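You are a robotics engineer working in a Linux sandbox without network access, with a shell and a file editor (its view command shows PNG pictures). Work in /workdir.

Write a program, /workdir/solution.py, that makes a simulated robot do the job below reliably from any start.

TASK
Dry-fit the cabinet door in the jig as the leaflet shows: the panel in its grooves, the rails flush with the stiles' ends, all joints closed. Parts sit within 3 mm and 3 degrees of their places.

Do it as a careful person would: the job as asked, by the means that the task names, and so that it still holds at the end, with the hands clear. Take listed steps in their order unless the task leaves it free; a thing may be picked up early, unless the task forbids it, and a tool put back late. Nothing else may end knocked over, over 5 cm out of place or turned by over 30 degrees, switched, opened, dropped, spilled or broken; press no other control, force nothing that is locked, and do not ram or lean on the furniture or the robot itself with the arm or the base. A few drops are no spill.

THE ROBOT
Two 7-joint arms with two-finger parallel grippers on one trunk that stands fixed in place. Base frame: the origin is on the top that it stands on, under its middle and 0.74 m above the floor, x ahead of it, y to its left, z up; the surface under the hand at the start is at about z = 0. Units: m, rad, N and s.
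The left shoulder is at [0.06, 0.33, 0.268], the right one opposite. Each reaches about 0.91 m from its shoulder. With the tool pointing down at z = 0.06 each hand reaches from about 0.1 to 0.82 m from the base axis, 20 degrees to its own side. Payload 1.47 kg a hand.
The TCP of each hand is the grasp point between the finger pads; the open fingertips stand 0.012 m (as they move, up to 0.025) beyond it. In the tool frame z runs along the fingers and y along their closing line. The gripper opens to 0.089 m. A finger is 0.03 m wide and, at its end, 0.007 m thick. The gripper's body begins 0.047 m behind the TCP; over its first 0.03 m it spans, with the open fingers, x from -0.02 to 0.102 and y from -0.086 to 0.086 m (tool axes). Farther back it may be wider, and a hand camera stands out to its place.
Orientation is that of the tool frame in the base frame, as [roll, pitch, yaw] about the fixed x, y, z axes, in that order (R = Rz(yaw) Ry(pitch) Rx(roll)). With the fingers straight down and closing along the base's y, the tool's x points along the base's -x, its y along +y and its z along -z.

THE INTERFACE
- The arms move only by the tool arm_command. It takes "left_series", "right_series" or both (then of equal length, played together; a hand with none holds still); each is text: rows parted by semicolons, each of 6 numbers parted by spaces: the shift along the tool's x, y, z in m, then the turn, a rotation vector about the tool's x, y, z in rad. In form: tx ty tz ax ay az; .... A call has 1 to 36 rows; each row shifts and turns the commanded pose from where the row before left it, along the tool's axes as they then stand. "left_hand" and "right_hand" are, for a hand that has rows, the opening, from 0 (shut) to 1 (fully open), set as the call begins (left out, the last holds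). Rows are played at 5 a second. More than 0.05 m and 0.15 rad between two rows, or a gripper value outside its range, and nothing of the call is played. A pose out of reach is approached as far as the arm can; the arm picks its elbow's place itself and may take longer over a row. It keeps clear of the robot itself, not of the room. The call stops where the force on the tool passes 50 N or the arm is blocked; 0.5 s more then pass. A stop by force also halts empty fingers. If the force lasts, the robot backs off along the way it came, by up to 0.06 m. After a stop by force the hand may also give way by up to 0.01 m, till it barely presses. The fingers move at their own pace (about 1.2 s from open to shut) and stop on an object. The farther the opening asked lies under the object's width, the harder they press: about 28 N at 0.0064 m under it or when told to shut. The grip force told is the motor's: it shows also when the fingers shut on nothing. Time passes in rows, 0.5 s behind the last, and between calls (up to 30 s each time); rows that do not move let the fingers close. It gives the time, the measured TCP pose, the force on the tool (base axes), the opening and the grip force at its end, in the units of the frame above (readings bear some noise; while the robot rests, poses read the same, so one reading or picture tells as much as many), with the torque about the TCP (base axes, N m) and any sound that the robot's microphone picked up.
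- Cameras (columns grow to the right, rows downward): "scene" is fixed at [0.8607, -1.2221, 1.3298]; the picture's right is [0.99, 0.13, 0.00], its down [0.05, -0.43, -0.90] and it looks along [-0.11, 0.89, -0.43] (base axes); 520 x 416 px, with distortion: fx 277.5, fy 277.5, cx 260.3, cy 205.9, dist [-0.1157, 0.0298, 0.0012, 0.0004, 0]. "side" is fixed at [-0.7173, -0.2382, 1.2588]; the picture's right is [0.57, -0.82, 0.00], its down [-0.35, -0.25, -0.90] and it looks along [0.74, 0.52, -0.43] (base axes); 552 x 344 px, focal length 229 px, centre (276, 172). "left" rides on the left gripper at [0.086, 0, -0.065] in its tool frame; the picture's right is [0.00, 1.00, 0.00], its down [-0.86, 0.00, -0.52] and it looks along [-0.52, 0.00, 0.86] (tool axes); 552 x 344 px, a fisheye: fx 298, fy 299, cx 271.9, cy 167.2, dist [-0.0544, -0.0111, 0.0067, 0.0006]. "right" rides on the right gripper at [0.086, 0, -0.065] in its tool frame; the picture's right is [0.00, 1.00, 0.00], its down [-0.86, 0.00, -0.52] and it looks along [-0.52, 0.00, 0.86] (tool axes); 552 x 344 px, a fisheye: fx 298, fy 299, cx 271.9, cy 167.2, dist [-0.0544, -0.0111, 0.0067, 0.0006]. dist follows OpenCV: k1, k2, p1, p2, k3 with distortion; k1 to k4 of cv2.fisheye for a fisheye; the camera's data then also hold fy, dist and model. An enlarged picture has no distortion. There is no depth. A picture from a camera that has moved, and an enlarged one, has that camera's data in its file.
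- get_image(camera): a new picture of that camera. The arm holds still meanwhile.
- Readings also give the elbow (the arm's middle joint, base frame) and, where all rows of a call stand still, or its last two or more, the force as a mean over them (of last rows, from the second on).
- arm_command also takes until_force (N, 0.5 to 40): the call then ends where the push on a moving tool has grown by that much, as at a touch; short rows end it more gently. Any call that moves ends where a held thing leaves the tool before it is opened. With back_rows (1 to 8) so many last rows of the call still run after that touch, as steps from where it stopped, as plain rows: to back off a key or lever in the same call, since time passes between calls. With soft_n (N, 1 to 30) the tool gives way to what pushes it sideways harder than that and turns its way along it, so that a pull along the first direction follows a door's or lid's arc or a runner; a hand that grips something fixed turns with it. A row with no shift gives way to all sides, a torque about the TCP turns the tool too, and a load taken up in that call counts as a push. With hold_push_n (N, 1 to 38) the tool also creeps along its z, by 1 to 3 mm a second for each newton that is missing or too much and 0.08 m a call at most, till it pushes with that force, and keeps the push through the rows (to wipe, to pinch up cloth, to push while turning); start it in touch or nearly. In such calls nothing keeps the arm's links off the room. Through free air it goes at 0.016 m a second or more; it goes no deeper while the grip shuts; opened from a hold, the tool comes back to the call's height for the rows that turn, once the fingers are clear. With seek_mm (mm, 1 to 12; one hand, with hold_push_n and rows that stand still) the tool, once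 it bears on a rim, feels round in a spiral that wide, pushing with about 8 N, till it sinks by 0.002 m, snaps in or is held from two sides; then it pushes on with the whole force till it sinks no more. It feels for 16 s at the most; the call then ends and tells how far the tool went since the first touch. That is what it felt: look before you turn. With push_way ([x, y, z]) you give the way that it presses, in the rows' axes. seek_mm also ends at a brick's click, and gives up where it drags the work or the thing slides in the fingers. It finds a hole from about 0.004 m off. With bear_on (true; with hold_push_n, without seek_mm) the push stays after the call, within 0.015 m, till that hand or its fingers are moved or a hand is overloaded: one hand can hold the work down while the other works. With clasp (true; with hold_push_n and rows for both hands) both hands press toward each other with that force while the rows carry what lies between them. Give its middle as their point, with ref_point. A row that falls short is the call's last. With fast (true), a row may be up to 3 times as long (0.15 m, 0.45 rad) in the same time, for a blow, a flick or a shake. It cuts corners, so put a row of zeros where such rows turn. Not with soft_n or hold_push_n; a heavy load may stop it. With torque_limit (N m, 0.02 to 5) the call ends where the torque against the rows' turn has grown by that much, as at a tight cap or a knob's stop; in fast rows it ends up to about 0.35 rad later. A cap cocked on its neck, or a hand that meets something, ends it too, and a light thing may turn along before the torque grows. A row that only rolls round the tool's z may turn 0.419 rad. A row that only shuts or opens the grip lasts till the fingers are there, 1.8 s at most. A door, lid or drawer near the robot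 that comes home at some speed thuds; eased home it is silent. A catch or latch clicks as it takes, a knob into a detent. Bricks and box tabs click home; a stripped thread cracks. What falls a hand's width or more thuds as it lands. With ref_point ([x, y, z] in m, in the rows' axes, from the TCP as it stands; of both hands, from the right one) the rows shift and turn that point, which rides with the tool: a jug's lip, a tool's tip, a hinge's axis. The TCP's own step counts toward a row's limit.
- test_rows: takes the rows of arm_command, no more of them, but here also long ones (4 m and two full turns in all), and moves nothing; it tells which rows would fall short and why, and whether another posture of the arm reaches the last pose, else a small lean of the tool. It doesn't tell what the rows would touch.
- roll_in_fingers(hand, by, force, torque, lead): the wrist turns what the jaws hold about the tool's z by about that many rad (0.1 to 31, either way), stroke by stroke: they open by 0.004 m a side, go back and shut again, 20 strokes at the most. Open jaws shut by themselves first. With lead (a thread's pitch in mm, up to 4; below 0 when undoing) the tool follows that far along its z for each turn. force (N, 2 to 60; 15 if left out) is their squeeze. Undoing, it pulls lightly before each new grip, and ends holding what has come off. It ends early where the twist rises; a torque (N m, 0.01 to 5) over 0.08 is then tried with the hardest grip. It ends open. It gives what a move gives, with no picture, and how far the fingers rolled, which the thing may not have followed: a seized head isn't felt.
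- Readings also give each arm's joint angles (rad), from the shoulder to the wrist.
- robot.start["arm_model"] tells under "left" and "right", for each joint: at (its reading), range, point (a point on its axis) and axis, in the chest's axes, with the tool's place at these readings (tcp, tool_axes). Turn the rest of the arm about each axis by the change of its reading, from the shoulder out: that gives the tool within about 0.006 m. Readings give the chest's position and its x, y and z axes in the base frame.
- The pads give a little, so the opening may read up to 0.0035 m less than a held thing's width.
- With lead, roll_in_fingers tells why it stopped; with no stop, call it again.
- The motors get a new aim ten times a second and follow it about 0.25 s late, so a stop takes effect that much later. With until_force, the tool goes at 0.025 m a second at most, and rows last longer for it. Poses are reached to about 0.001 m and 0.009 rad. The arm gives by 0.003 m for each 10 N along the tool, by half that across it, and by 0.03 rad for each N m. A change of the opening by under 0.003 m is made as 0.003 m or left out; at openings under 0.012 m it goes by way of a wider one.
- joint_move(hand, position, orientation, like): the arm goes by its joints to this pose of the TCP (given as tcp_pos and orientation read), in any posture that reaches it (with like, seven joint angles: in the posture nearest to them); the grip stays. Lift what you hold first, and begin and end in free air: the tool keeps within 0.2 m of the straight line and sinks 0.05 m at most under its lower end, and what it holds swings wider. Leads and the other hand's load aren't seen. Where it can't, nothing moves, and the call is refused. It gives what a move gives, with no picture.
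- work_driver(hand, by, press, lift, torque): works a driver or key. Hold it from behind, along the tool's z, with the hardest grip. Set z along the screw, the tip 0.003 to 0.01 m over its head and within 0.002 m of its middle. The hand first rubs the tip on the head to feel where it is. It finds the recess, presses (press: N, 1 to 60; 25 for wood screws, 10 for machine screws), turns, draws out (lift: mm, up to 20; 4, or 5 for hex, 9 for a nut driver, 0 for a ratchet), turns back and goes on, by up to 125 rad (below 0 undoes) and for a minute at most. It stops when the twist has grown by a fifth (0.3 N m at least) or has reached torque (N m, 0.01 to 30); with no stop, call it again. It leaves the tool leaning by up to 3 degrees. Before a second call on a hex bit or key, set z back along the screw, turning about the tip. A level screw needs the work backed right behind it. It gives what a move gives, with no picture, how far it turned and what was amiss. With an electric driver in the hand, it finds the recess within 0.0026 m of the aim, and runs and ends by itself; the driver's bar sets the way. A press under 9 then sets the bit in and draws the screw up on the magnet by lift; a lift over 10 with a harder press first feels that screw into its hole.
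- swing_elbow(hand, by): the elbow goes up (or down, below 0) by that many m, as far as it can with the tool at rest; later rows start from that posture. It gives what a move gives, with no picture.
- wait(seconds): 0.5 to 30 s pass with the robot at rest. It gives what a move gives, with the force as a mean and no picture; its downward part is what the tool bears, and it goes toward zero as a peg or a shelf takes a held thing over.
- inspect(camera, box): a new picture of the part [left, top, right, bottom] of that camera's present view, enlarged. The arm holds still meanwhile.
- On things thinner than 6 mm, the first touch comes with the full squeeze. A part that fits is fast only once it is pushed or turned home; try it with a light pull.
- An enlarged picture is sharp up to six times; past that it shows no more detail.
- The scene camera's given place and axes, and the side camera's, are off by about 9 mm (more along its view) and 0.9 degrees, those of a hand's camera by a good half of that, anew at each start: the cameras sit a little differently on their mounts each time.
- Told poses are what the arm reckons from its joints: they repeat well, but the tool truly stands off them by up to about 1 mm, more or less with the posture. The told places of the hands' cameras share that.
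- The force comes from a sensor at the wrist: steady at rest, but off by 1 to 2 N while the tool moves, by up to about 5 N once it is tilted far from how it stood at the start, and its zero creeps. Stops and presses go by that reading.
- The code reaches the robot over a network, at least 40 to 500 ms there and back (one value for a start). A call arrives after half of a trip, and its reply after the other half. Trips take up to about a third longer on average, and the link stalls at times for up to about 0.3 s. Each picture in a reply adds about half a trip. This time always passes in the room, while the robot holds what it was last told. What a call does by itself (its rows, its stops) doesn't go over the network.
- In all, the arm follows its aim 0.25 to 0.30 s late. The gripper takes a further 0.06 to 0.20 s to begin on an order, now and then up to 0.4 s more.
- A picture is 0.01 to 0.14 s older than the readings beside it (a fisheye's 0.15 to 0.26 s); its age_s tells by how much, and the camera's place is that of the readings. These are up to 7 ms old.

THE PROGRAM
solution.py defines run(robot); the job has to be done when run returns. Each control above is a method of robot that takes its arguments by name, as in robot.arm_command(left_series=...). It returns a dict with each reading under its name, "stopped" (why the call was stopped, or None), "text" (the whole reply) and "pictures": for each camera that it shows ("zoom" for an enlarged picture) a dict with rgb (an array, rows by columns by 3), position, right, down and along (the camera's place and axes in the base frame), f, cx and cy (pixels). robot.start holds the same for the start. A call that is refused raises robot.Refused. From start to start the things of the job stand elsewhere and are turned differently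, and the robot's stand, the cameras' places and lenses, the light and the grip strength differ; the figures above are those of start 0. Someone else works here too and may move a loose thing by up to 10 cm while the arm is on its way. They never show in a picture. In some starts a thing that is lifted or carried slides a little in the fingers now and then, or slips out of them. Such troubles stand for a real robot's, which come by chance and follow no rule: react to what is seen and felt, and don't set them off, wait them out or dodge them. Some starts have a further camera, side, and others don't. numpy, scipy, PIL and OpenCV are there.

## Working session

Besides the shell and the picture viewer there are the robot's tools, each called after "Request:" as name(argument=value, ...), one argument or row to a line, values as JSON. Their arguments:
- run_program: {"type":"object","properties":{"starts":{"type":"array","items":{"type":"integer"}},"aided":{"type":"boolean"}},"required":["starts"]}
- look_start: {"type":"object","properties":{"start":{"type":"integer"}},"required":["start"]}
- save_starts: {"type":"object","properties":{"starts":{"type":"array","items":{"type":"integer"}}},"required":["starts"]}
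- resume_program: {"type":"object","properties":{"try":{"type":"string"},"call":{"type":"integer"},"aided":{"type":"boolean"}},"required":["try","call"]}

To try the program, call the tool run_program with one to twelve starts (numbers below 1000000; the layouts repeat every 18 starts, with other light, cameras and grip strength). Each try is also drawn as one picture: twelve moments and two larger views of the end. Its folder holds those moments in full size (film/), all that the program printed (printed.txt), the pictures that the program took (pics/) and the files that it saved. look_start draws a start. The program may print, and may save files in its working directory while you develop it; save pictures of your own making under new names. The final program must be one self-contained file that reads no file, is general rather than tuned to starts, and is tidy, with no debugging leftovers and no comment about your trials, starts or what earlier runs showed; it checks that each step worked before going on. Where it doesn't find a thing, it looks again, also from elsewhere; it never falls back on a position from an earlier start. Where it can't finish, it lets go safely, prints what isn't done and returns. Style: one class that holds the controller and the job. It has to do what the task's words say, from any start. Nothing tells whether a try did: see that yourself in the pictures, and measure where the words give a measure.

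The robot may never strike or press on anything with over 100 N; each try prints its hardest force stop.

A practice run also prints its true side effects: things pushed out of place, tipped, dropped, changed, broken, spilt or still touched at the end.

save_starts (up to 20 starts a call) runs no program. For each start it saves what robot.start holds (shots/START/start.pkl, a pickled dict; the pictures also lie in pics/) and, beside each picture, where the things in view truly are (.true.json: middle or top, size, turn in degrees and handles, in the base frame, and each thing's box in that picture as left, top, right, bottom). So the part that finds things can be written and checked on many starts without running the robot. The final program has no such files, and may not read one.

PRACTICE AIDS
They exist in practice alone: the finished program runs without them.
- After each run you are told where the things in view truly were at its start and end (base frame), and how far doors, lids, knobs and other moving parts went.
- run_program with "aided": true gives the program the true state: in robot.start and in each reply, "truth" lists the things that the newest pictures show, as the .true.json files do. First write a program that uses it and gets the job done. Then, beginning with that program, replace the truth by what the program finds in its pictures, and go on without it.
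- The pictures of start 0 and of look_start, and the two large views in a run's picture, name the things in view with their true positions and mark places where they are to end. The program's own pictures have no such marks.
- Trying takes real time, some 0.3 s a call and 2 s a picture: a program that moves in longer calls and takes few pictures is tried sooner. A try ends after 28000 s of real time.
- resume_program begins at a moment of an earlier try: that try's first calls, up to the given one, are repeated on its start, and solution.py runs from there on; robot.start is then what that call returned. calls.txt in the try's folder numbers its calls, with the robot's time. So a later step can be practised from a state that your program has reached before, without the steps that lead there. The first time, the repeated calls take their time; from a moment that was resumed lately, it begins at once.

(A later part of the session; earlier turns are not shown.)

```bash
cd /workdir && cat src/60_handle.py | head -420
```

```text
    # ------------------------------------------------------------------ handling parts

    def check_grips(self):
        for hand, arm in self.arms.items():
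            if arm.load and self.state[hand + '_grip_width'] < arm.load.grasp.width - 0.005:
                name, arm.load, self.last_seen = arm.load.kind.name, None, self.tool(hand)[:2, 3]
                raise RuntimeError(f'the {name} slipped out of the {hand} hand')

    def grip(self, hand, opening):
        """Set the fingers and wait for them."""
        self.play(hand, [self.tool(hand)], opening=opening)

    def feel(self, hand, poses, step=0.005, force=8):
        """Move slowly and stop at a touch. Returns whether there was one."""
        return bool(self.play(hand, poses, step, until_force=force))

    def has_room(self, hand, poses):
        """Whether rows from the present posture get through these poses with the arm clear."""
        postures = self.predict(hand, self.joints(hand), self.line([self.tool(hand), *poses]))
        return postures is not None and self.gaps(hand, postures, low=True).min() > 0.006

    def force(self, hand):
        self.state = self.at_rest = self.robot.wait(seconds=0.5)
        return np.array(self.state[hand + '_contact_force'])

    @staticmethod
    def slips(part):
        """The poses to which a part may have slid or swung between the fingers that hold it."""
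        pivot, shifts = frame(part.grasp.touch, part.grasp.pose[:3, :3]), np.linspace(-0.024, 0.024, 13)
        moves = np.tile([frame(turn=[0, angle, 0]) for angle in np.linspace(-0.6, 0.6, 31)], (13, 13, 1, 1, 1))
        moves[..., 0, 3], moves[..., 2, 3] = shifts[:, None, None], shifts[:, None]
        return part.pose @ pivot @ moves.reshape(-1, 4, 4) @ inverse(pivot)

    def sight(self, hand, part):
        """Correct a part's pose by what the hand that is to take it sees."""
        views, others = [self.picture(hand, part.pose[:3, 3], 0.55)], self.things(part)
        before = part.pose  #D
        if self.arms[self.OTHER[hand]].load is part:
            self.search(part, views, self.slips(part), self.LOOSE / 2, others)
        else:
            self.adjust([part], views, [(part, self.AT_HAND)], (8, 6, 4, 3, 2, 2), others)
        print('   sight', hand, round(self.support(part, views, others), 2), mm(inverse(before) @ part.pose))  #D
        if self.support(part, views, others) < 0.45:
            raise RuntimeError(f'the {part.kind.name} is no longer where it was')

    def take(self, part, hold, posture):
        """Go to a part, looking at it on the way, and close the fingers on it."""
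        hand, grasp, back = hold.hand, hold.grasp, frame([0, 0, -0.06])
        self.travel(hand, posture)
        came = [self.tool(hand)]
        try:
            self.sight(hand, part)
            tool = part.pose @ grasp.pose
            if not self.has_room(hand, [tool @ back, tool]) or self.feel(hand, [tool @ back]):
                raise RuntimeError(f'something is in the way to the {part.kind.name}')
            came.append(self.tool(hand))
            self.sight(hand, part)
            tool = part.pose @ grasp.pose
            self.grip(hand, hold.openings[0])
            part.tare = self.force(hand)
            self.feel(hand, [tool @ back, tool], 0.003, 6)
            if length(self.tool(hand)[:3, 3] - tool[:3, 3]) > 0.005:
                raise RuntimeError(f'the fingers do not get round the {part.kind.name}')
            self.grip(hand, 0)
            print('   gripped', self.state[hand + '_grip_width'], self.state[hand + '_contact_force'], mm(inverse(tool) @ self.tool(hand)))  #D
            if not -0.0045 < self.state[hand + '_grip_width'] - grasp.width < 0.003:
                self.grip(hand, hold.openings[0])
                raise RuntimeError(f'the fingers missed the {part.kind.name}')
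        except RuntimeError:
            self.feel(hand, came[::-1], force=20)
            raise
        finally:
            self.forget(part)
        part.grasp, part.in_hand, self.arms[hand].load = grasp, inverse(grasp.pose), part

    def release(self, hand, opening, back):
        """Let go of what a hand holds and draw the fingers off it."""
        self.arms[hand].load = None
        self.grip(hand, opening)
        self.play(hand, [self.tool(hand) @ frame([0, 0, -back])], 0.008)

    def rise(self, hand):
        """Go straight up till the hand and its load are over the work."""
        for _ in range(3):
            middles, radii = self.body(hand, self.joints(hand))
            lifts = np.arange(0, 0.25, 0.005)
            room = np.min([self.distance(box, middles[0, 6] + lifts[:, None, None] * [0, 0, 1]) - radii[6]
                           for box in self.work_space()], (0, 2))
            lift = lifts[np.argmax(room > 0.025)]
            if not lift or not self.feel(hand, [frame([0, 0, lift]) @ self.tool(hand)], force=15):
                return
        raise RuntimeError(f'the {hand} hand is caught')

    def lift(self, hold):
        """Lift the part just gripped, upright so that it does not jam in a slot, and feel that nothing hangs on it."""
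        hand, part = hold.hand, self.arms[hold.hand].load
        across, tool = part.pose[:3, 1], self.tool(hand)
        if abs(across[2]) < 0.25:
            up, lowest = unit([0, 0, 1] - across[2] * across), moved(part.pose, part.shape.corners)[:, 2].min()
            foot = part.pose[:3, 3] - up * (part.pose[2, 3] - lowest - 0.007)
            tool = frame(foot, np.cross(up, [0, 0, 1])) @ frame(-foot) @ tool
        caught = self.feel(hand, [frame([0, 0, 0.001]) @ tool, frame([0, 0, 0.025]) @ tool], force=12)
        weight = (part.tare - self.force(hand))[2]
        print('   weight', part.kind.name, round(weight, 2), caught)  #D
        if caught or weight > 0.9 + 7500 * part.kind.size.prod():
            self.feel(hand, [tool])
            self.release(hand, hold.openings[0], 0.05)
            raise RuntimeError(f'something holds on to the {part.kind.name}')
        self.rise(hand)

    def fetch(self, part, giver, taker, meeting):
        """Pick a part up and, where it needs another grasp, hand it over."""
        self.park(self.OTHER[giver.hand])
        self.take(part, giver, giver.postures[0])
        part.home = part.pose
        self.lift(giver)
        if meeting:
            self.travel(giver.hand, meeting[0])
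            part.pose = self.tool(giver.hand) @ part.in_hand
            self.take(part, taker, meeting[1])
            self.release(giver.hand, giver.openings[0], 0.11)
            self.grip(giver.hand, 0.089)
            self.park(giver.hand)

    def inland(self, points):
        """How far points are from the bench's edges."""
        x, y, _ = moved(inverse(self.wall.pose), points).T
        return np.min([0.702 - x, y + 1.08, 0.143 - y], 0)

    def open_places(self, part, pose):
        """The part's pose shifted to rest on free pieces of the bench, the roomiest and nearest first."""
        spots = self.places(np.arange(0.31, 0.62, 0.02), np.arange(-0.5, 0.66, 0.02), [0])[:, :3, 3]
        shifts = spots[self.inland(spots) > 0.09] - [*pose[:2, 3], moved(pose, part.shape.corners)[:, 2].min()]
        taken = np.vstack([moved(thing.pose, thing.shape.points * scale)[:, :2]
                           for thing in self.things(part) for scale in (1, 0.5)])
        room = np.array([cdist((moved(pose, part.shape.filling) + shift)[:, :2], taken).min() for shift in shifts])
        order = np.argsort(0.15 * length(shifts) - np.minimum(room, 0.06))
        return [frame(shift) @ pose for shift in shifts[order[room[order] > 0.028]]]

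    def resting_places(self, part):
        """Where a held part may be set down: where it came from, or squarely under the fingers on the free bench."""
        yield part.home
        axis = np.abs(part.in_hand[2, :3]).argmax()
        upright = Rotation.align_vectors([0, 0, -1], part.pose[:3, axis] * part.in_hand[2, axis])[0].as_matrix()
        for yaw in (0, 1, -1, 2, -2, 3):
            yield from self.open_places(part, frame(part.pose[:3, 3], [0, 0, yaw]) @ frame(turn=upright @ part.pose[:3, :3]))[:120:4]

    def put_down(self, hand):
        """Set a held part down and let go of it; for want of a better place, right under the hand."""
        part = self.arms[hand].load
        part.pose, grasp = self.tool(hand) @ part.in_hand, Record(pose=inverse(part.in_hand), width=part.grasp.width)
        for pose in self.resting_places(part):
            crowding, opening = self.crowding(grasp, pose, [self.bench, *self.things()])
            posture, cost = self.posture_for(hand, *self.way_down(part, pose, grasp))
            if crowding + cost < np.inf:
                self.travel(hand, posture)
                break
        else:
            pose, opening = frame([0, 0, -part.pose[2, 3]]) @ part.pose, grasp.width + 0.016
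        self.feel(hand, [frame([0, 0, -0.01]) @ pose @ grasp.pose], 0.003, 5)
        self.last_seen = pose[:2, 3]
        self.release(hand, opening, 0.05)
        self.rise(hand)

    # ------------------------------------------------------------------ parts that no hand can grasp

    @staticmethod
    def apart(part, pose):
        """How far a part's corners have to go at most to reach a pose, and the like pose for which that is least."""
        poses = pose @ part.kind.alike
        spans = length(moved(poses - part.pose, part.shape.corners)).max(1)
        return spans.min(), poses[spans.argmin()]

    def strokes(self, part, tools, opening, cost):
        """How either hand can come down, go through these tool poses and rise, touching nothing but the part."""
        high = frame([0, 0, self.door_height + 0.045 - tools[0][2, 3]])
        tools = [high @ tools[0], *tools, frame([0, 0, 0.08]) @ tools[-1]]
        if self.room_between(self.hand_shape(opening), self.line(tools), self.things(part)) < 0.003:
            return []
        found = [(hand, *self.posture_for(hand, *tools, other=self.arms[self.OTHER[hand]].rest)) for hand in self.arms]
        return [Record(hand=hand, posture=posture, cost=cost + effort, opening=opening, tools=tools[1:-1])
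                for hand, posture, effort in found if posture is not None]

    def touch_down(self, part, stroke):
        """Begin a stroke: come down till the fingers touch. Returns the force that the hand felt in the air."""
        hand, tool = stroke.hand, stroke.tools[0]
        self.park(self.OTHER[hand])
        self.travel(hand, stroke.posture)
        if part is not self.boards['left']:
            self.forget(part)
            self.sight(hand, part)
        if not self.has_room(hand, stroke.tools):
            raise RuntimeError(f'the {hand} arm has no room at the {part.kind.name}')
        self.grip(hand, stroke.opening)
        tare = self.force(hand)
        if not self.feel(hand, [frame([0, 0, 0.006]) @ tool], force=5):
            self.feel(hand, [frame([0, 0, -0.01]) @ tool], 0.001, 3)
        print('   touch', hand, mm(inverse(tool) @ self.tool(hand)), self.force(hand) - tare)  #D
        if self.tool(hand)[2, 3] > tool[2, 3] + 0.004:
            raise RuntimeError(f'something is in the way to the {part.kind.name}')
        return tare

    def fingertips(self, face, size):
        """Tool poses, with opening and cost, that set both fingertips on a face of this length and width."""
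        for lean, bearing in itertools.product((0.1, -0.1, 0.45, -0.45, 0.8, -0.8), np.arange(8) * np.pi / 4):
            tips = frame(turn=[0, 0, bearing]) @ frame(turn=[0, np.pi + lean, 0])
            opening = np.clip((size / (np.abs(tips[:2, 1]) + 1e-9)).min() - 0.025, 0, 0.08)
            yield face @ tips @ frame([0.015 * np.sign(tips[2, 0]), 0, -self.fingertip(opening)]), opening, 8 * abs(lean)

    def first_stroke(self, part, ways, contacts):
        """The easiest stroke along the first of these lists of poses that is free for the part and for a hand on it."""
        least = min(self.room_between(part.shape, part.pose, self.things(part)), 0) - 0.002
        for way in ways:
            way = np.array([part.pose, *way])
            if self.room_between(part.shape, frame([0, 0, 0.002]) @ self.line(way, 0.012), self.things(part)) > least:
                strokes = (stroke for tool, opening, cost in contacts(way)
                           for stroke in self.strokes(part, way @ inverse(way[0]) @ tool, opening, cost))
                stroke = min(itertools.islice(strokes, 8), key=lambda stroke: stroke.cost, default=None)
                if stroke:
                    print('   drag', stroke.hand, part.kind.name, part.pose[:3, 3].round(3), 'to', way[-1][:2, 3].round(3), round(motion(way[-1] @ inverse(part.pose))[5], 2), len(way), stroke.tools[0][:3, 2].round(1), round(stroke.opening, 3), round(stroke.cost))  #D
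                    return Record(goal=way[-1], **vars(stroke))
        return None

    def presses(self, part):
        """How a hand can set its fingertips on a part's upper face: in the middle, or else beside it."""
        axis = np.abs(part.pose[2, :3]).argmax()
        up, side, size = np.eye(3)[axis] * np.sign(part.pose[2, axis]), np.eye(3)[axis - 1], part.kind.size[[axis - 1, axis - 2]]
        face, presses = part.pose @ frame(up * part.kind.size / 2, np.c_[side, np.cross(up, side), up]), []
        for spot in 0.22 * size * [(0, 0), (1, 0), (-1, 0), (0, 1), (0, -1)]:
            for tool, opening, cost in self.fingertips(face @ frame([*spot, 0]), size - 2 * np.abs(spot)):
                if self.room_between(self.hand_shape(opening), tool, [part]) > -0.001 and self.strokes(part, [tool], opening, cost):
                    presses.append((tool, opening, cost + 200 * length(spot)))
            if len(presses) > 2:
                break
        return presses

    def drag(self, part, ways):
        """Draw a part along one of these ways under the fingertips. Returns whether one could be taken."""
        presses = self.presses(part)
        stroke = presses and self.first_stroke(part, ways, lambda way: presses)
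        if stroke:
            hand, first, push = stroke.hand, stroke.tools[0], 9 if np.abs(part.pose[2, :3]).max() > 0.9988 else 5
            self.touch_down(part, stroke)
            self.play(hand, frame((self.tool(hand) - first)[:3, 3]) @ np.array([first] * 3 + stroke.tools), 0.006,
                      hold_push_n=push, push_way=(-first[2, :3]).tolist())
            print('   dragged', self.state['stopped'], self.state[hand + '_contact_force'], self.state[hand + '_torque'], mm(inverse(stroke.tools[-1]) @ self.tool(hand)))  #D
            part.pose, self.last_seen = stroke.goal, stroke.goal[:2, 3]
        return bool(stroke)

    def behind(self, part, way):
        """Tool poses, with opening and cost, that set a fingertip behind the panel's edge where there is room."""
        ahead, rim = unit((way[-1] - way[0])[:3, 3]), moved(part.pose, part.shape.points * [1, 0, 1])
        aside = np.abs(np.cross(rim - part.pose[:3, 3], ahead)[:, 2])
        tips = np.maximum(rim - [0, 0, 0.005], [-1, -1, 0.0015])
        room = np.min([self.depth(thing.shape, moved(inverse(thing.pose), tips + along * ahead))
                       for thing in self.things(part) for along in np.arange(-0.015, 0.07, 0.01)], 0)
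        costs = aside + 30 * np.maximum(0.007 - room, 0) + ((rim - part.pose[:3, 3]) @ ahead > 0)
        for tilt, span in ((0, 0), (0.4, 0.08)) if costs.min() < 0.04 else ():
            for tool, opening, cost in self.fingertips(frame(tips[costs.argmin()], np.cross([0, 0, tilt], ahead)), span):
                tool = tool @ frame([0, np.copysign(opening / 2, tool[:3, 1] @ ahead), 0])
                over_bench = self.room_between(self.hand_shape(opening), tool, [self.bench]) > 0
                for back in np.arange(0.006, 0.045, 0.003) if over_bench else ():
                    down = [frame([0, 0, height] - back * ahead) @ tool for height in (0.04, 0.01, 0)]
                    if self.room_between(self.hand_shape(opening), down, [part]) > 0.003:
                        yield down[-1], opening, 2 * cost
                        break

    def nudge(self, part, ways):
        """Push the panel by its edge off what props it up, along one of these ways. Returns whether one could be taken."""
        stroke = self.first_stroke(part, ways, partial(self.behind, part))
        if stroke:
            self.touch_down(part, stroke)
            self.play(stroke.hand, stroke.tools[:1])
            self.feel(stroke.hand, stroke.tools[1:], force=5)
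            print('   nudged', self.state['stopped'], mm(inverse(stroke.tools[-1]) @ self.tool(stroke.hand)))  #D
            self.last_seen = stroke.goal[:2, 3]
        return bool(stroke)

    def tolls(self, part, poses):
        """What it costs to slide a flat part through each of these poses: dear past other things and close to the robot."""
        plan = np.zeros((400, 800), np.float32)
        for thing in self.things(part):
            cells = np.int32(moved(thing.pose, thing.shape.corners)[:, 1::-1] / 0.0025 + [400, 0])
            cv2.fillConvexPoly(plan, cv2.convexHull(cells), 1 if thing is self.boards['left'] else 300)
        cells = np.int32(moved(poses, part.shape.points[::5]) / 0.0025 + [0, 400, 0])
        return (1 + cv2.GaussianBlur(plan, (0, 0), 1.6)[cells[..., 0], cells[..., 1]].max(1)
                + 30 * np.maximum(0.4 - poses[:, 0, 3], 0) + 1000 * (self.inland(poses[:, :3, 3]) < 0.04))

    def route(self, part, flat):
        """Poses that lead the flat panel to a berth. It turns with the fingertips only while it slides."""
        cell, turn = 0.0135, np.pi / 24
        xs, ys = (np.arange(low + (at - low) % cell, 0.7, cell) for low, at in zip((0.2, -0.4), flat[:2, 3]))
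        poses = self.places(xs, ys, np.arange(24) * turn) @ frame([0, 0, flat[2, 3]], flat[:3, :3])
        tolls = np.pad(self.tolls(part, poses).reshape(len(xs), len(ys), 24), ((0, 3), (0, 3), (0, 0)), constant_values=np.inf)

        def node(pose):
            yaw = np.arctan2(np.cross(flat[:3, 0], pose[:3, 0])[2], flat[:3, 0] @ pose[:3, 0])
            return np.abs(xs - pose[0, 3]).argmin(), np.abs(ys - pose[1, 3]).argmin(), round(yaw / turn) % 24

        ends = {node(frame(0.022 * berth.edge[:3, 2]) @ berth.pose): berth
                for berth in self.berths(part, self.boards['left']) if self.pivots(part, berth, 0.02)}
        to_go = np.full(tolls.shape, np.inf)
        for end, berth in ends.items():
            to_go[end] = 3 * tolls[end] + 600 * berth.span + 200 * length((berth.edge - self.jig.pose)[:3, 3])
        moves = [np.array([x * (3 if k else 1), y * (3 if k else 1), k])
                 for x, y, k in itertools.product((-1, 0, 1), repeat=3) if x or y]
        for move in moves * 80:
            to_go = np.minimum(to_go, np.roll(to_go, -move, (0, 1, 2)) + tolls * length(move))
        route = [flat]
        while node(route[-1]) not in ends:
            here = node(route[-1])
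            if to_go[here] == np.inf:
                return [flat]
            move = min(moves, key=lambda move: to_go[tuple((here + move) % to_go.shape)] + tolls[here] * length(move))
            route.append(frame([xs[here[0] + move[0]], ys[here[1] + move[1]], flat[2, 3]], [0, 0, move[2] * turn])
                         @ frame(turn=route[-1][:3, :3]))
        berth, arriving = ends[node(route[-1])], Record(**{**vars(part), 'pose': route[-1]})
        return route + [self.apart(arriving, frame(0.008 * berth.edge[:3, 2]) @ berth.pose)[1]]

    def clear_route(self, part, route):
        """Draw the emptied board off the panel's route, if it lies on it. Returns whether it was moved."""
        board = self.boards['left']
        if board.pose is None or self.room_between(part.shape, route, [board]) > -0.001:
            return False
        goals = self.places(np.arange(-0.1, 0.2, 0.025), np.arange(-0.2, 0.33, 0.025), [0]) @ board.pose
        goals = goals[(self.inland(goals[:, :3, 3]) > 0.085) & (goals[:, 0, 3] > 0.42)]
        ways = ([goal] for goal in goals[np.argsort(length((goals - board.pose)[:, :3, 3]))]
                if self.room_between(part.shape, route, [Record(shape=board.shape, pose=goal)]) > 0.02)
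        board.home = board.pose if board.home is None else board.home
        try:
            if not self.drag(board, ways):
                return False
        finally:
            self.forget(part)
        self.clear_hands()
        self.survey(board.pose[:2, 3], with_board=True)
        return True

    def put_board_back(self):
        board = self.boards['left']
        for tries_left in (2, 1, 0) if board.home is not None else ():
            self.survey((board.home if board.pose is None else board.pose)[:2, 3], with_board=True)
            if board.pose is not None and length((board.pose - board.home)[:3, 3]) < 0.025:
                return
            ways = [[frame([0, y, 0]) @ board.home] for y in (0, 0.01, 0.02)]
            if not (tries_left and board.pose is not None and self.drag(board, ways)):
                raise RuntimeError('the board is not back in its place')
            self.clear_hands()

    def rescue(self, part):
        """Take a part one step toward where it can be grasped. Returns whether there was such a step."""
        def straight_to(goals):
            return ([frame((goal - flat)[:3, 3] * [1, 1, 0]) @ part.pose] for goal in goals)

        axis = np.abs(part.pose[2, :3]).argmax()
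        level = Rotation.align_vectors([0, 0, 1], part.pose[:3, axis] * part.pose[2, axis])[0].as_matrix()
        flat = frame([*part.pose[:2, 3], part.kind.size[axis] / 2], level @ part.pose[:3, :3])
        if abs(part.pose[2, axis]) > 0.9988 and part.pose[2, 3] < flat[2, 3] + 0.005:
            part.pose = flat
        goals = [pose for pose in self.open_places(part, flat) if 0.04 < length((pose - flat)[:2, 3]) < 0.3]
        if part.kind is not self.panel:
            good = (pose for pose in goals[:45:3] if self.holds(part, [pose], [self.bench, *self.things(part)], False))
            return self.drag(part, straight_to(itertools.chain(good, goals[self.relooks % 5:100:5])))
        if part.pose is flat and self.stand_up(part):
            return True
        route = self.route(part, flat)
        goals.sort(key=lambda goal: length((goal - flat)[:3, 3]) + 0.7 * length((goal - route[-1])[:3, 3]))
        if part.pose is flat:
            ways = [route[1:end] for end in range(len(route), 1, -2)]
            return self.clear_route(part, route) or self.drag(part, [*ways, *straight_to(goals)])
        return (self.boards['left'].home is None and self.clear_route(part, route)
                or self.nudge(part, straight_to(goals)) or self.drag(part, straight_to(goals)))

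    def berths(self, part, *movable):
        """Where the panel can lie flat against the jig's side, the nearest first. At that edge y points up and z away."""
        berths = []
        for yaw, along, (span, turn) in itertools.product((0, np.pi), np.linspace(-0.1, 0.1, 11), ((0.094, 0), (0.144, np.pi / 2))):
            edge = self.jig.pose @ frame(turn=[0, 0, yaw]) @ frame([along, -0.07, 0.003], [np.pi / 2, 0, 0])
            pose = edge @ frame([0, 0, span / 2], [0, turn, 0])
            if (self.inland(moved(edge, np.array([[0, 0, span]])))[0] > 0.02
                    and self.room_between(part.shape, frame(0.008 * edge[:3, 2]) @ pose, self.things(part, *movable)) > 0.003):
                berths.append(Record(edge=edge, span=span, pose=pose, away=self.apart(part, pose)[0]))
        return berths

    def pivots(self, part, berth, run_up):
        """The strokes by which the fingers' sides shove the panel home into a berth and raise it like a ladder."""
        span = berth.span
        tips = [(-0.003, span + run_up), (-0.003, span), (0.7 * span, 0.7 * span), (span - 0.02, 0.005)]
        strokes = []
        for side in (1, -1):
            tool = frame(turn=[np.pi / 2 - 0.04, 0, 0]) @ frame([0, 0.015, -self.fingertip(0.056)], [0, 0, side * np.pi / 2])
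            strokes += self.strokes(part, [berth.edge @ frame([0, *tip]) @ tool for tip in tips], 0.056, 0)
        return strokes

    def stand_up(self, part):
        """Raise a flat panel onto its edge, if it lies in a berth. Returns whether it does."""
        options = [(stroke.cost + 200 * berth.away, berth, stroke) for berth in self.berths(part) if berth.away < 0.005 / berth.span
                   for stroke in self.pivots(part, berth, berth.away + 0.01)]
        if not options:
            return False
        _, berth, stroke = min(options, key=lambda option: option[0])
        hand, up, out = stroke.hand, berth.edge[:3, 1], berth.edge[:3, 2]
        print('   stand up', hand, berth.pose[:3, 3], berth.span, round(berth.away, 3), out, stroke.tools[0][:3, 0], round(stroke.cost))  #D
        tare = self.touch_down(part, stroke)
        to_go = [1, berth.away + 0.01]
        while to_go[-1] < to_go[-2] - 0.001:
            self.play(hand, [frame(0.002 * (up + out)) @ self.tool(hand)])
            self.feel(hand, [frame(-(to_go[-1] + 0.008) * out) @ self.tool(hand)], 0.001, 3)
            self.feel(hand, [frame(-0.005 * up) @ self.tool(hand)], 0.0005, 3)
            to_go.append((self.tool(hand) - stroke.tools[1])[:3, 3] @ out)
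        print('   shoves', np.round(to_go, 4))  #D
        if abs(to_go[-1]) > 0.005:
            raise RuntimeError('the panel does not come flush with the jig')
        end = frame((stroke.tools[-1] - stroke.tools[1])[:3, 3]) @ self.tool(hand)
        t0 = self.tool(hand)  #D
        print('   home', mm(inverse(stroke.tools[1]) @ t0))  #D
        angles = 0, 0, 0.03, *np.linspace(0.1, np.arccos(0.0035 / berth.span), 13)
        rays = [np.cos(angle) * out + np.sin(angle) * up for angle in angles]
        for ray, next_ray in zip(rays, rays[1:]):
```

```bash
cd /workdir && sed -n 420,580p src/60_handle.py
```

```text
        for ray, next_ray in zip(rays, rays[1:]):
            push = (self.force(hand) - tare) @ ray
            print('   arc', round(push, 1), np.round((self.state[hand + '_contact_force'] - tare) @ berth.edge[:3, :3], 1), np.round(1000 * ((self.tool(hand) - t0)[:3, 3] @ berth.edge[:3, :3] + [0, 0, berth.span]), 1), self.picture(hand, self.tool(hand)[:3, 3] - [0, 0, 0.03], 0.4) and '')  #D
            if push < 1 and ray[2] > 0.6:
                # The panel's end has slid up from the fingertips and now leans on the fingers' sides.
                if not self.feel(hand, [frame(0.012 * out) @ end], 0.002, 5):
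                    self.feel(hand, [end], 0.0007, 5)
                self.play(hand, [frame(0.008 * out) @ self.tool(hand)], 0.003)
                break
            give = np.clip((push - 5 - 3 * ray[2] ** 4) / 5000, -0.001, 0.001)
            self.play(hand, [frame(berth.span * (next_ray - ray) + give * next_ray) @ self.tool(hand)], 0.003)
        print('   end', self.force(hand) - tare, mm(inverse(end) @ self.tool(hand)), self.picture(hand, self.tool(hand)[:3, 3] - [0, 0, 0.03], 0.5) and '')  #D
        self.play(hand, [frame(0.008 * up), frame(0.004 * out + 0.06 * up)] @ self.tool(hand), 0.002)
        return True

    # ------------------------------------------------------------------ building the door

    def watch(self, hand):
        """Bring a camera to where it sees the door's face."""
        own_side = unit(np.array([0.25, 1 if hand == 'left' else -1, 0]))
        ways = [frame(turn=[0, 0, yaw])[:3, 0] for yaw in np.arange(24) * np.pi / 12]
        offsets = np.array([way * reach + [0, 0, height] for way in ways for reach, height in ((0.33, 0.19), (0.27, 0.25))])
        merits = np.abs(offsets @ self.change_of_view() @ self.jig.pose[:3, 1]) + 0.6 * offsets @ own_side
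        if not self.aim(hand, self.jig.pose[:3, 3] + [0, 0, 0.11], offsets[np.argsort(-merits)]):
            raise RuntimeError(f'the {hand} hand cannot get a view of the door')

    def door_views(self, working=None):
        """Pictures from both hands, tied to the jig. A working hand looks down past its fingers."""
        views = [self.picture(hand, (self.tool(hand) @ frame([0, 0, 0.08]))[:3, 3], 0.55) if hand == working
                 else self.picture(hand, self.jig.pose[:3, 3] + [0, 0, 0.11], 0.45)
                 for hand in sorted(self.arms, key=lambda hand: hand != working)]
        self.adjust([self.jig], views, [(view, self.IN_VIEW) for view in views], (10, 8, 6, 4, 3, 2, 2),
                    self.things(self.jig) + [arm.load for arm in self.arms.values() if arm.load])
        return views

    def gauge(self, hand):
        """Measure where the held part is, against the jig and in the fingers."""
        part = self.arms[hand].load
        part.pose = self.tool(hand) @ part.in_hand
        views = self.door_views(hand)
        tool = self.camera(views[0]) @ inverse(views[0].told @ views[0].arm.mount.pose) @ self.tool(hand)
        part.pose = tool @ part.in_hand
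        quality = self.search(part, views, self.slips(part), self.IN_GRIP, self.things())
        print('   gauge', round(quality, 2), [round(float(self.support(self.jig, [v], [part, *self.fitted])), 2) for v in views], 'slip', mm(inverse(tool @ part.in_hand) @ part.pose), end=' ')  #D
        if quality < 0.4:
            raise RuntimeError(f'the {part.kind.name} is not to be seen in the hand')
        part.in_hand = inverse(tool) @ part.pose
        for turn in part.kind.confused[1:2]:
            twin = Record(shape=part.shape, pose=part.pose @ turn)
            self.adjust([twin], views, [(twin, self.IN_GRIP)], (4, 3, 2, 2), self.things())
            if self.evidence(twin, views, self.things()) > self.evidence(part, views, self.things()) + 20:
                raise RuntimeError(f"the {part.kind.name}'s groove faces the wrong way")

    def line_up(self, hand, goal):
        """Move the held part till the pictures show it at the goal. Returns the tool's pose for that."""
        part = self.arms[hand].load
        for _ in range(5):
            self.gauge(hand)
            print('off', mm(inverse(goal) @ part.pose))  #D
            miss = length(moved(goal - part.pose, part.shape.corners)).max()
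            aim = goal @ inverse(part.pose) @ self.tool(hand)
            way = [frame([0, 0, max(part.pose[2, 3] - goal[2, 3], 0)]) @ aim, aim]
            if not self.has_room(hand, way):
                break
            if self.feel(hand, way, 0.003, 6):
                self.play(hand, [frame([0, 0, 0.008]) @ self.tool(hand)], 0.003)
            elif miss < 0.003:
                return aim
        raise RuntimeError(f'the {part.kind.name} does not come into line')

    def lower(self, hand, seat, goal):
        """Lower the held part till it sits in its seat; where it lands on an edge, try beside that."""
        for x, y in ((0, 0), (0, 0), (0, 1), (0, -1), (1, 0), (-1, 0)):
            beside = frame(self.jig.pose[:3, :2] @ [x, y] * 0.0012) @ goal
            for height in seat.stages:
                tool = frame([0, 0, -height]) @ self.line_up(hand, frame([0, 0, height]) @ beside)
            for level in [*np.arange(0.004, height - 0.005, 0.025)[::-1], -0.005]:
                if self.feel(hand, [frame([0, 0, level]) @ tool], 0.0015, 8):
                    break
            print('   lower', x, y, mm(inverse(tool) @ self.tool(hand)), self.state[hand + '_contact_force'], self.state[hand + '_torque'], bool(self.state['stopped']))  #D
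            short = self.tool(hand)[2, 3] - tool[2, 3]
            if short > 0.0015:
                self.gauge(hand)
                short = moved(self.arms[hand].load.pose - goal, seat.kind.shape.corners)[:, 2].max() - 0.001
                print('short', round(short * 1000, 1))  #D
            if short <= 0.0015:
                return
            self.rise(hand)
            self.relooks += 1
            self.watch(self.OTHER[hand])
        raise RuntimeError(f'the {seat.name} does not go in')

    def set_in(self, seat, hold):
        """Carry the held part over its seat, line it up under the other hand's eye, lower it and let go."""
        hand, part = hold.hand, self.arms[hold.hand].load
        self.travel(hand, hold.postures[-1])
        self.watch(self.OTHER[hand])
        self.lower(hand, seat, hold.goal)
        self.note_door(seat, part)
        self.release(hand, hold.openings[-1], 0.045)
        self.rise(hand)
        self.grip(hand, 0.089)
        if self.misfits(self.door_views(hand), [seat]):
            self.check_door()

    def note_door(self, seat, part):
        """Note that a part sits in a seat, or none."""
        seat.part = part
        if part:
            part.pose = seat.pose
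        self.fitted = [seat.part for seat in self.seats if seat.part]
        self.door_height = max([0.11] + [moved(part.pose, part.shape.corners)[:, 2].max() for part in self.fitted])

    def misfits(self, views, seats):
        """Those of the seats whose part the pictures do not show in its place.

        Closed joints show no edge, so a part's height is judged by what rests on it, if anything does.
        """
        misfits = []
        for seat in seats:
            shape, others = Record(**vars(seat.kind.shape)), self.things(seat.part)
            for other in others:
                free = self.depth(other.shape, moved(inverse(other.pose) @ seat.pose, shape.points)) > 0.0008
                shape.points, shape.ways = shape.points[free], shape.ways[free]
            seen = Record(shape=shape, pose=seat.pose)
            covered = any(part.pose[2, 3] > seat.pose[2, 3] + 0.03 for part in self.fitted)
            self.adjust([seen], views, [(seen, self.IN_GRIP / 3 * (np.eye(6)[0] if covered else 1))], (6, 5, 4, 3, 2, 2), others)
            along, _, up = (moved(seen.pose - seat.pose, shape.corners) @ self.jig.pose[:3, :3]).T
            print('   check', seat.name, round(self.support(seen, views, others), 2), mm(inverse(seat.pose) @ seen.pose))  #D
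            if self.support(seen, views, others) < 0.35 or abs(along.mean()) > 0.0022 or up.max() > 0.003:
                misfits.append(seat)
        return misfits

    def check_door(self):
        """Look at the door from both sides. A part that two looks show off its seat has to be found and fitted anew."""
        framed = self.panel if self.seats[-1].part else None
        doubtful = [seat for seat in self.seats if seat.part and seat.kind is not framed]
        for _ in range(2):
            for hand in self.arms:
                self.park(hand)
            for hand in self.arms:
                self.watch(hand)
            views = self.door_views()
            if self.support(self.jig, views, self.things(self.jig)) < 0.55:
                self.find_jig()
                self.lay_out_seats()
                self.watch('right')
                views = self.door_views()
            doubtful = self.misfits(views, doubtful)
            if not doubtful:
                return
            self.relooks += 1
        for seat in doubtful:
            self.note_door(seat, None)
            self.last_seen = seat.pose[:2, 3]
```

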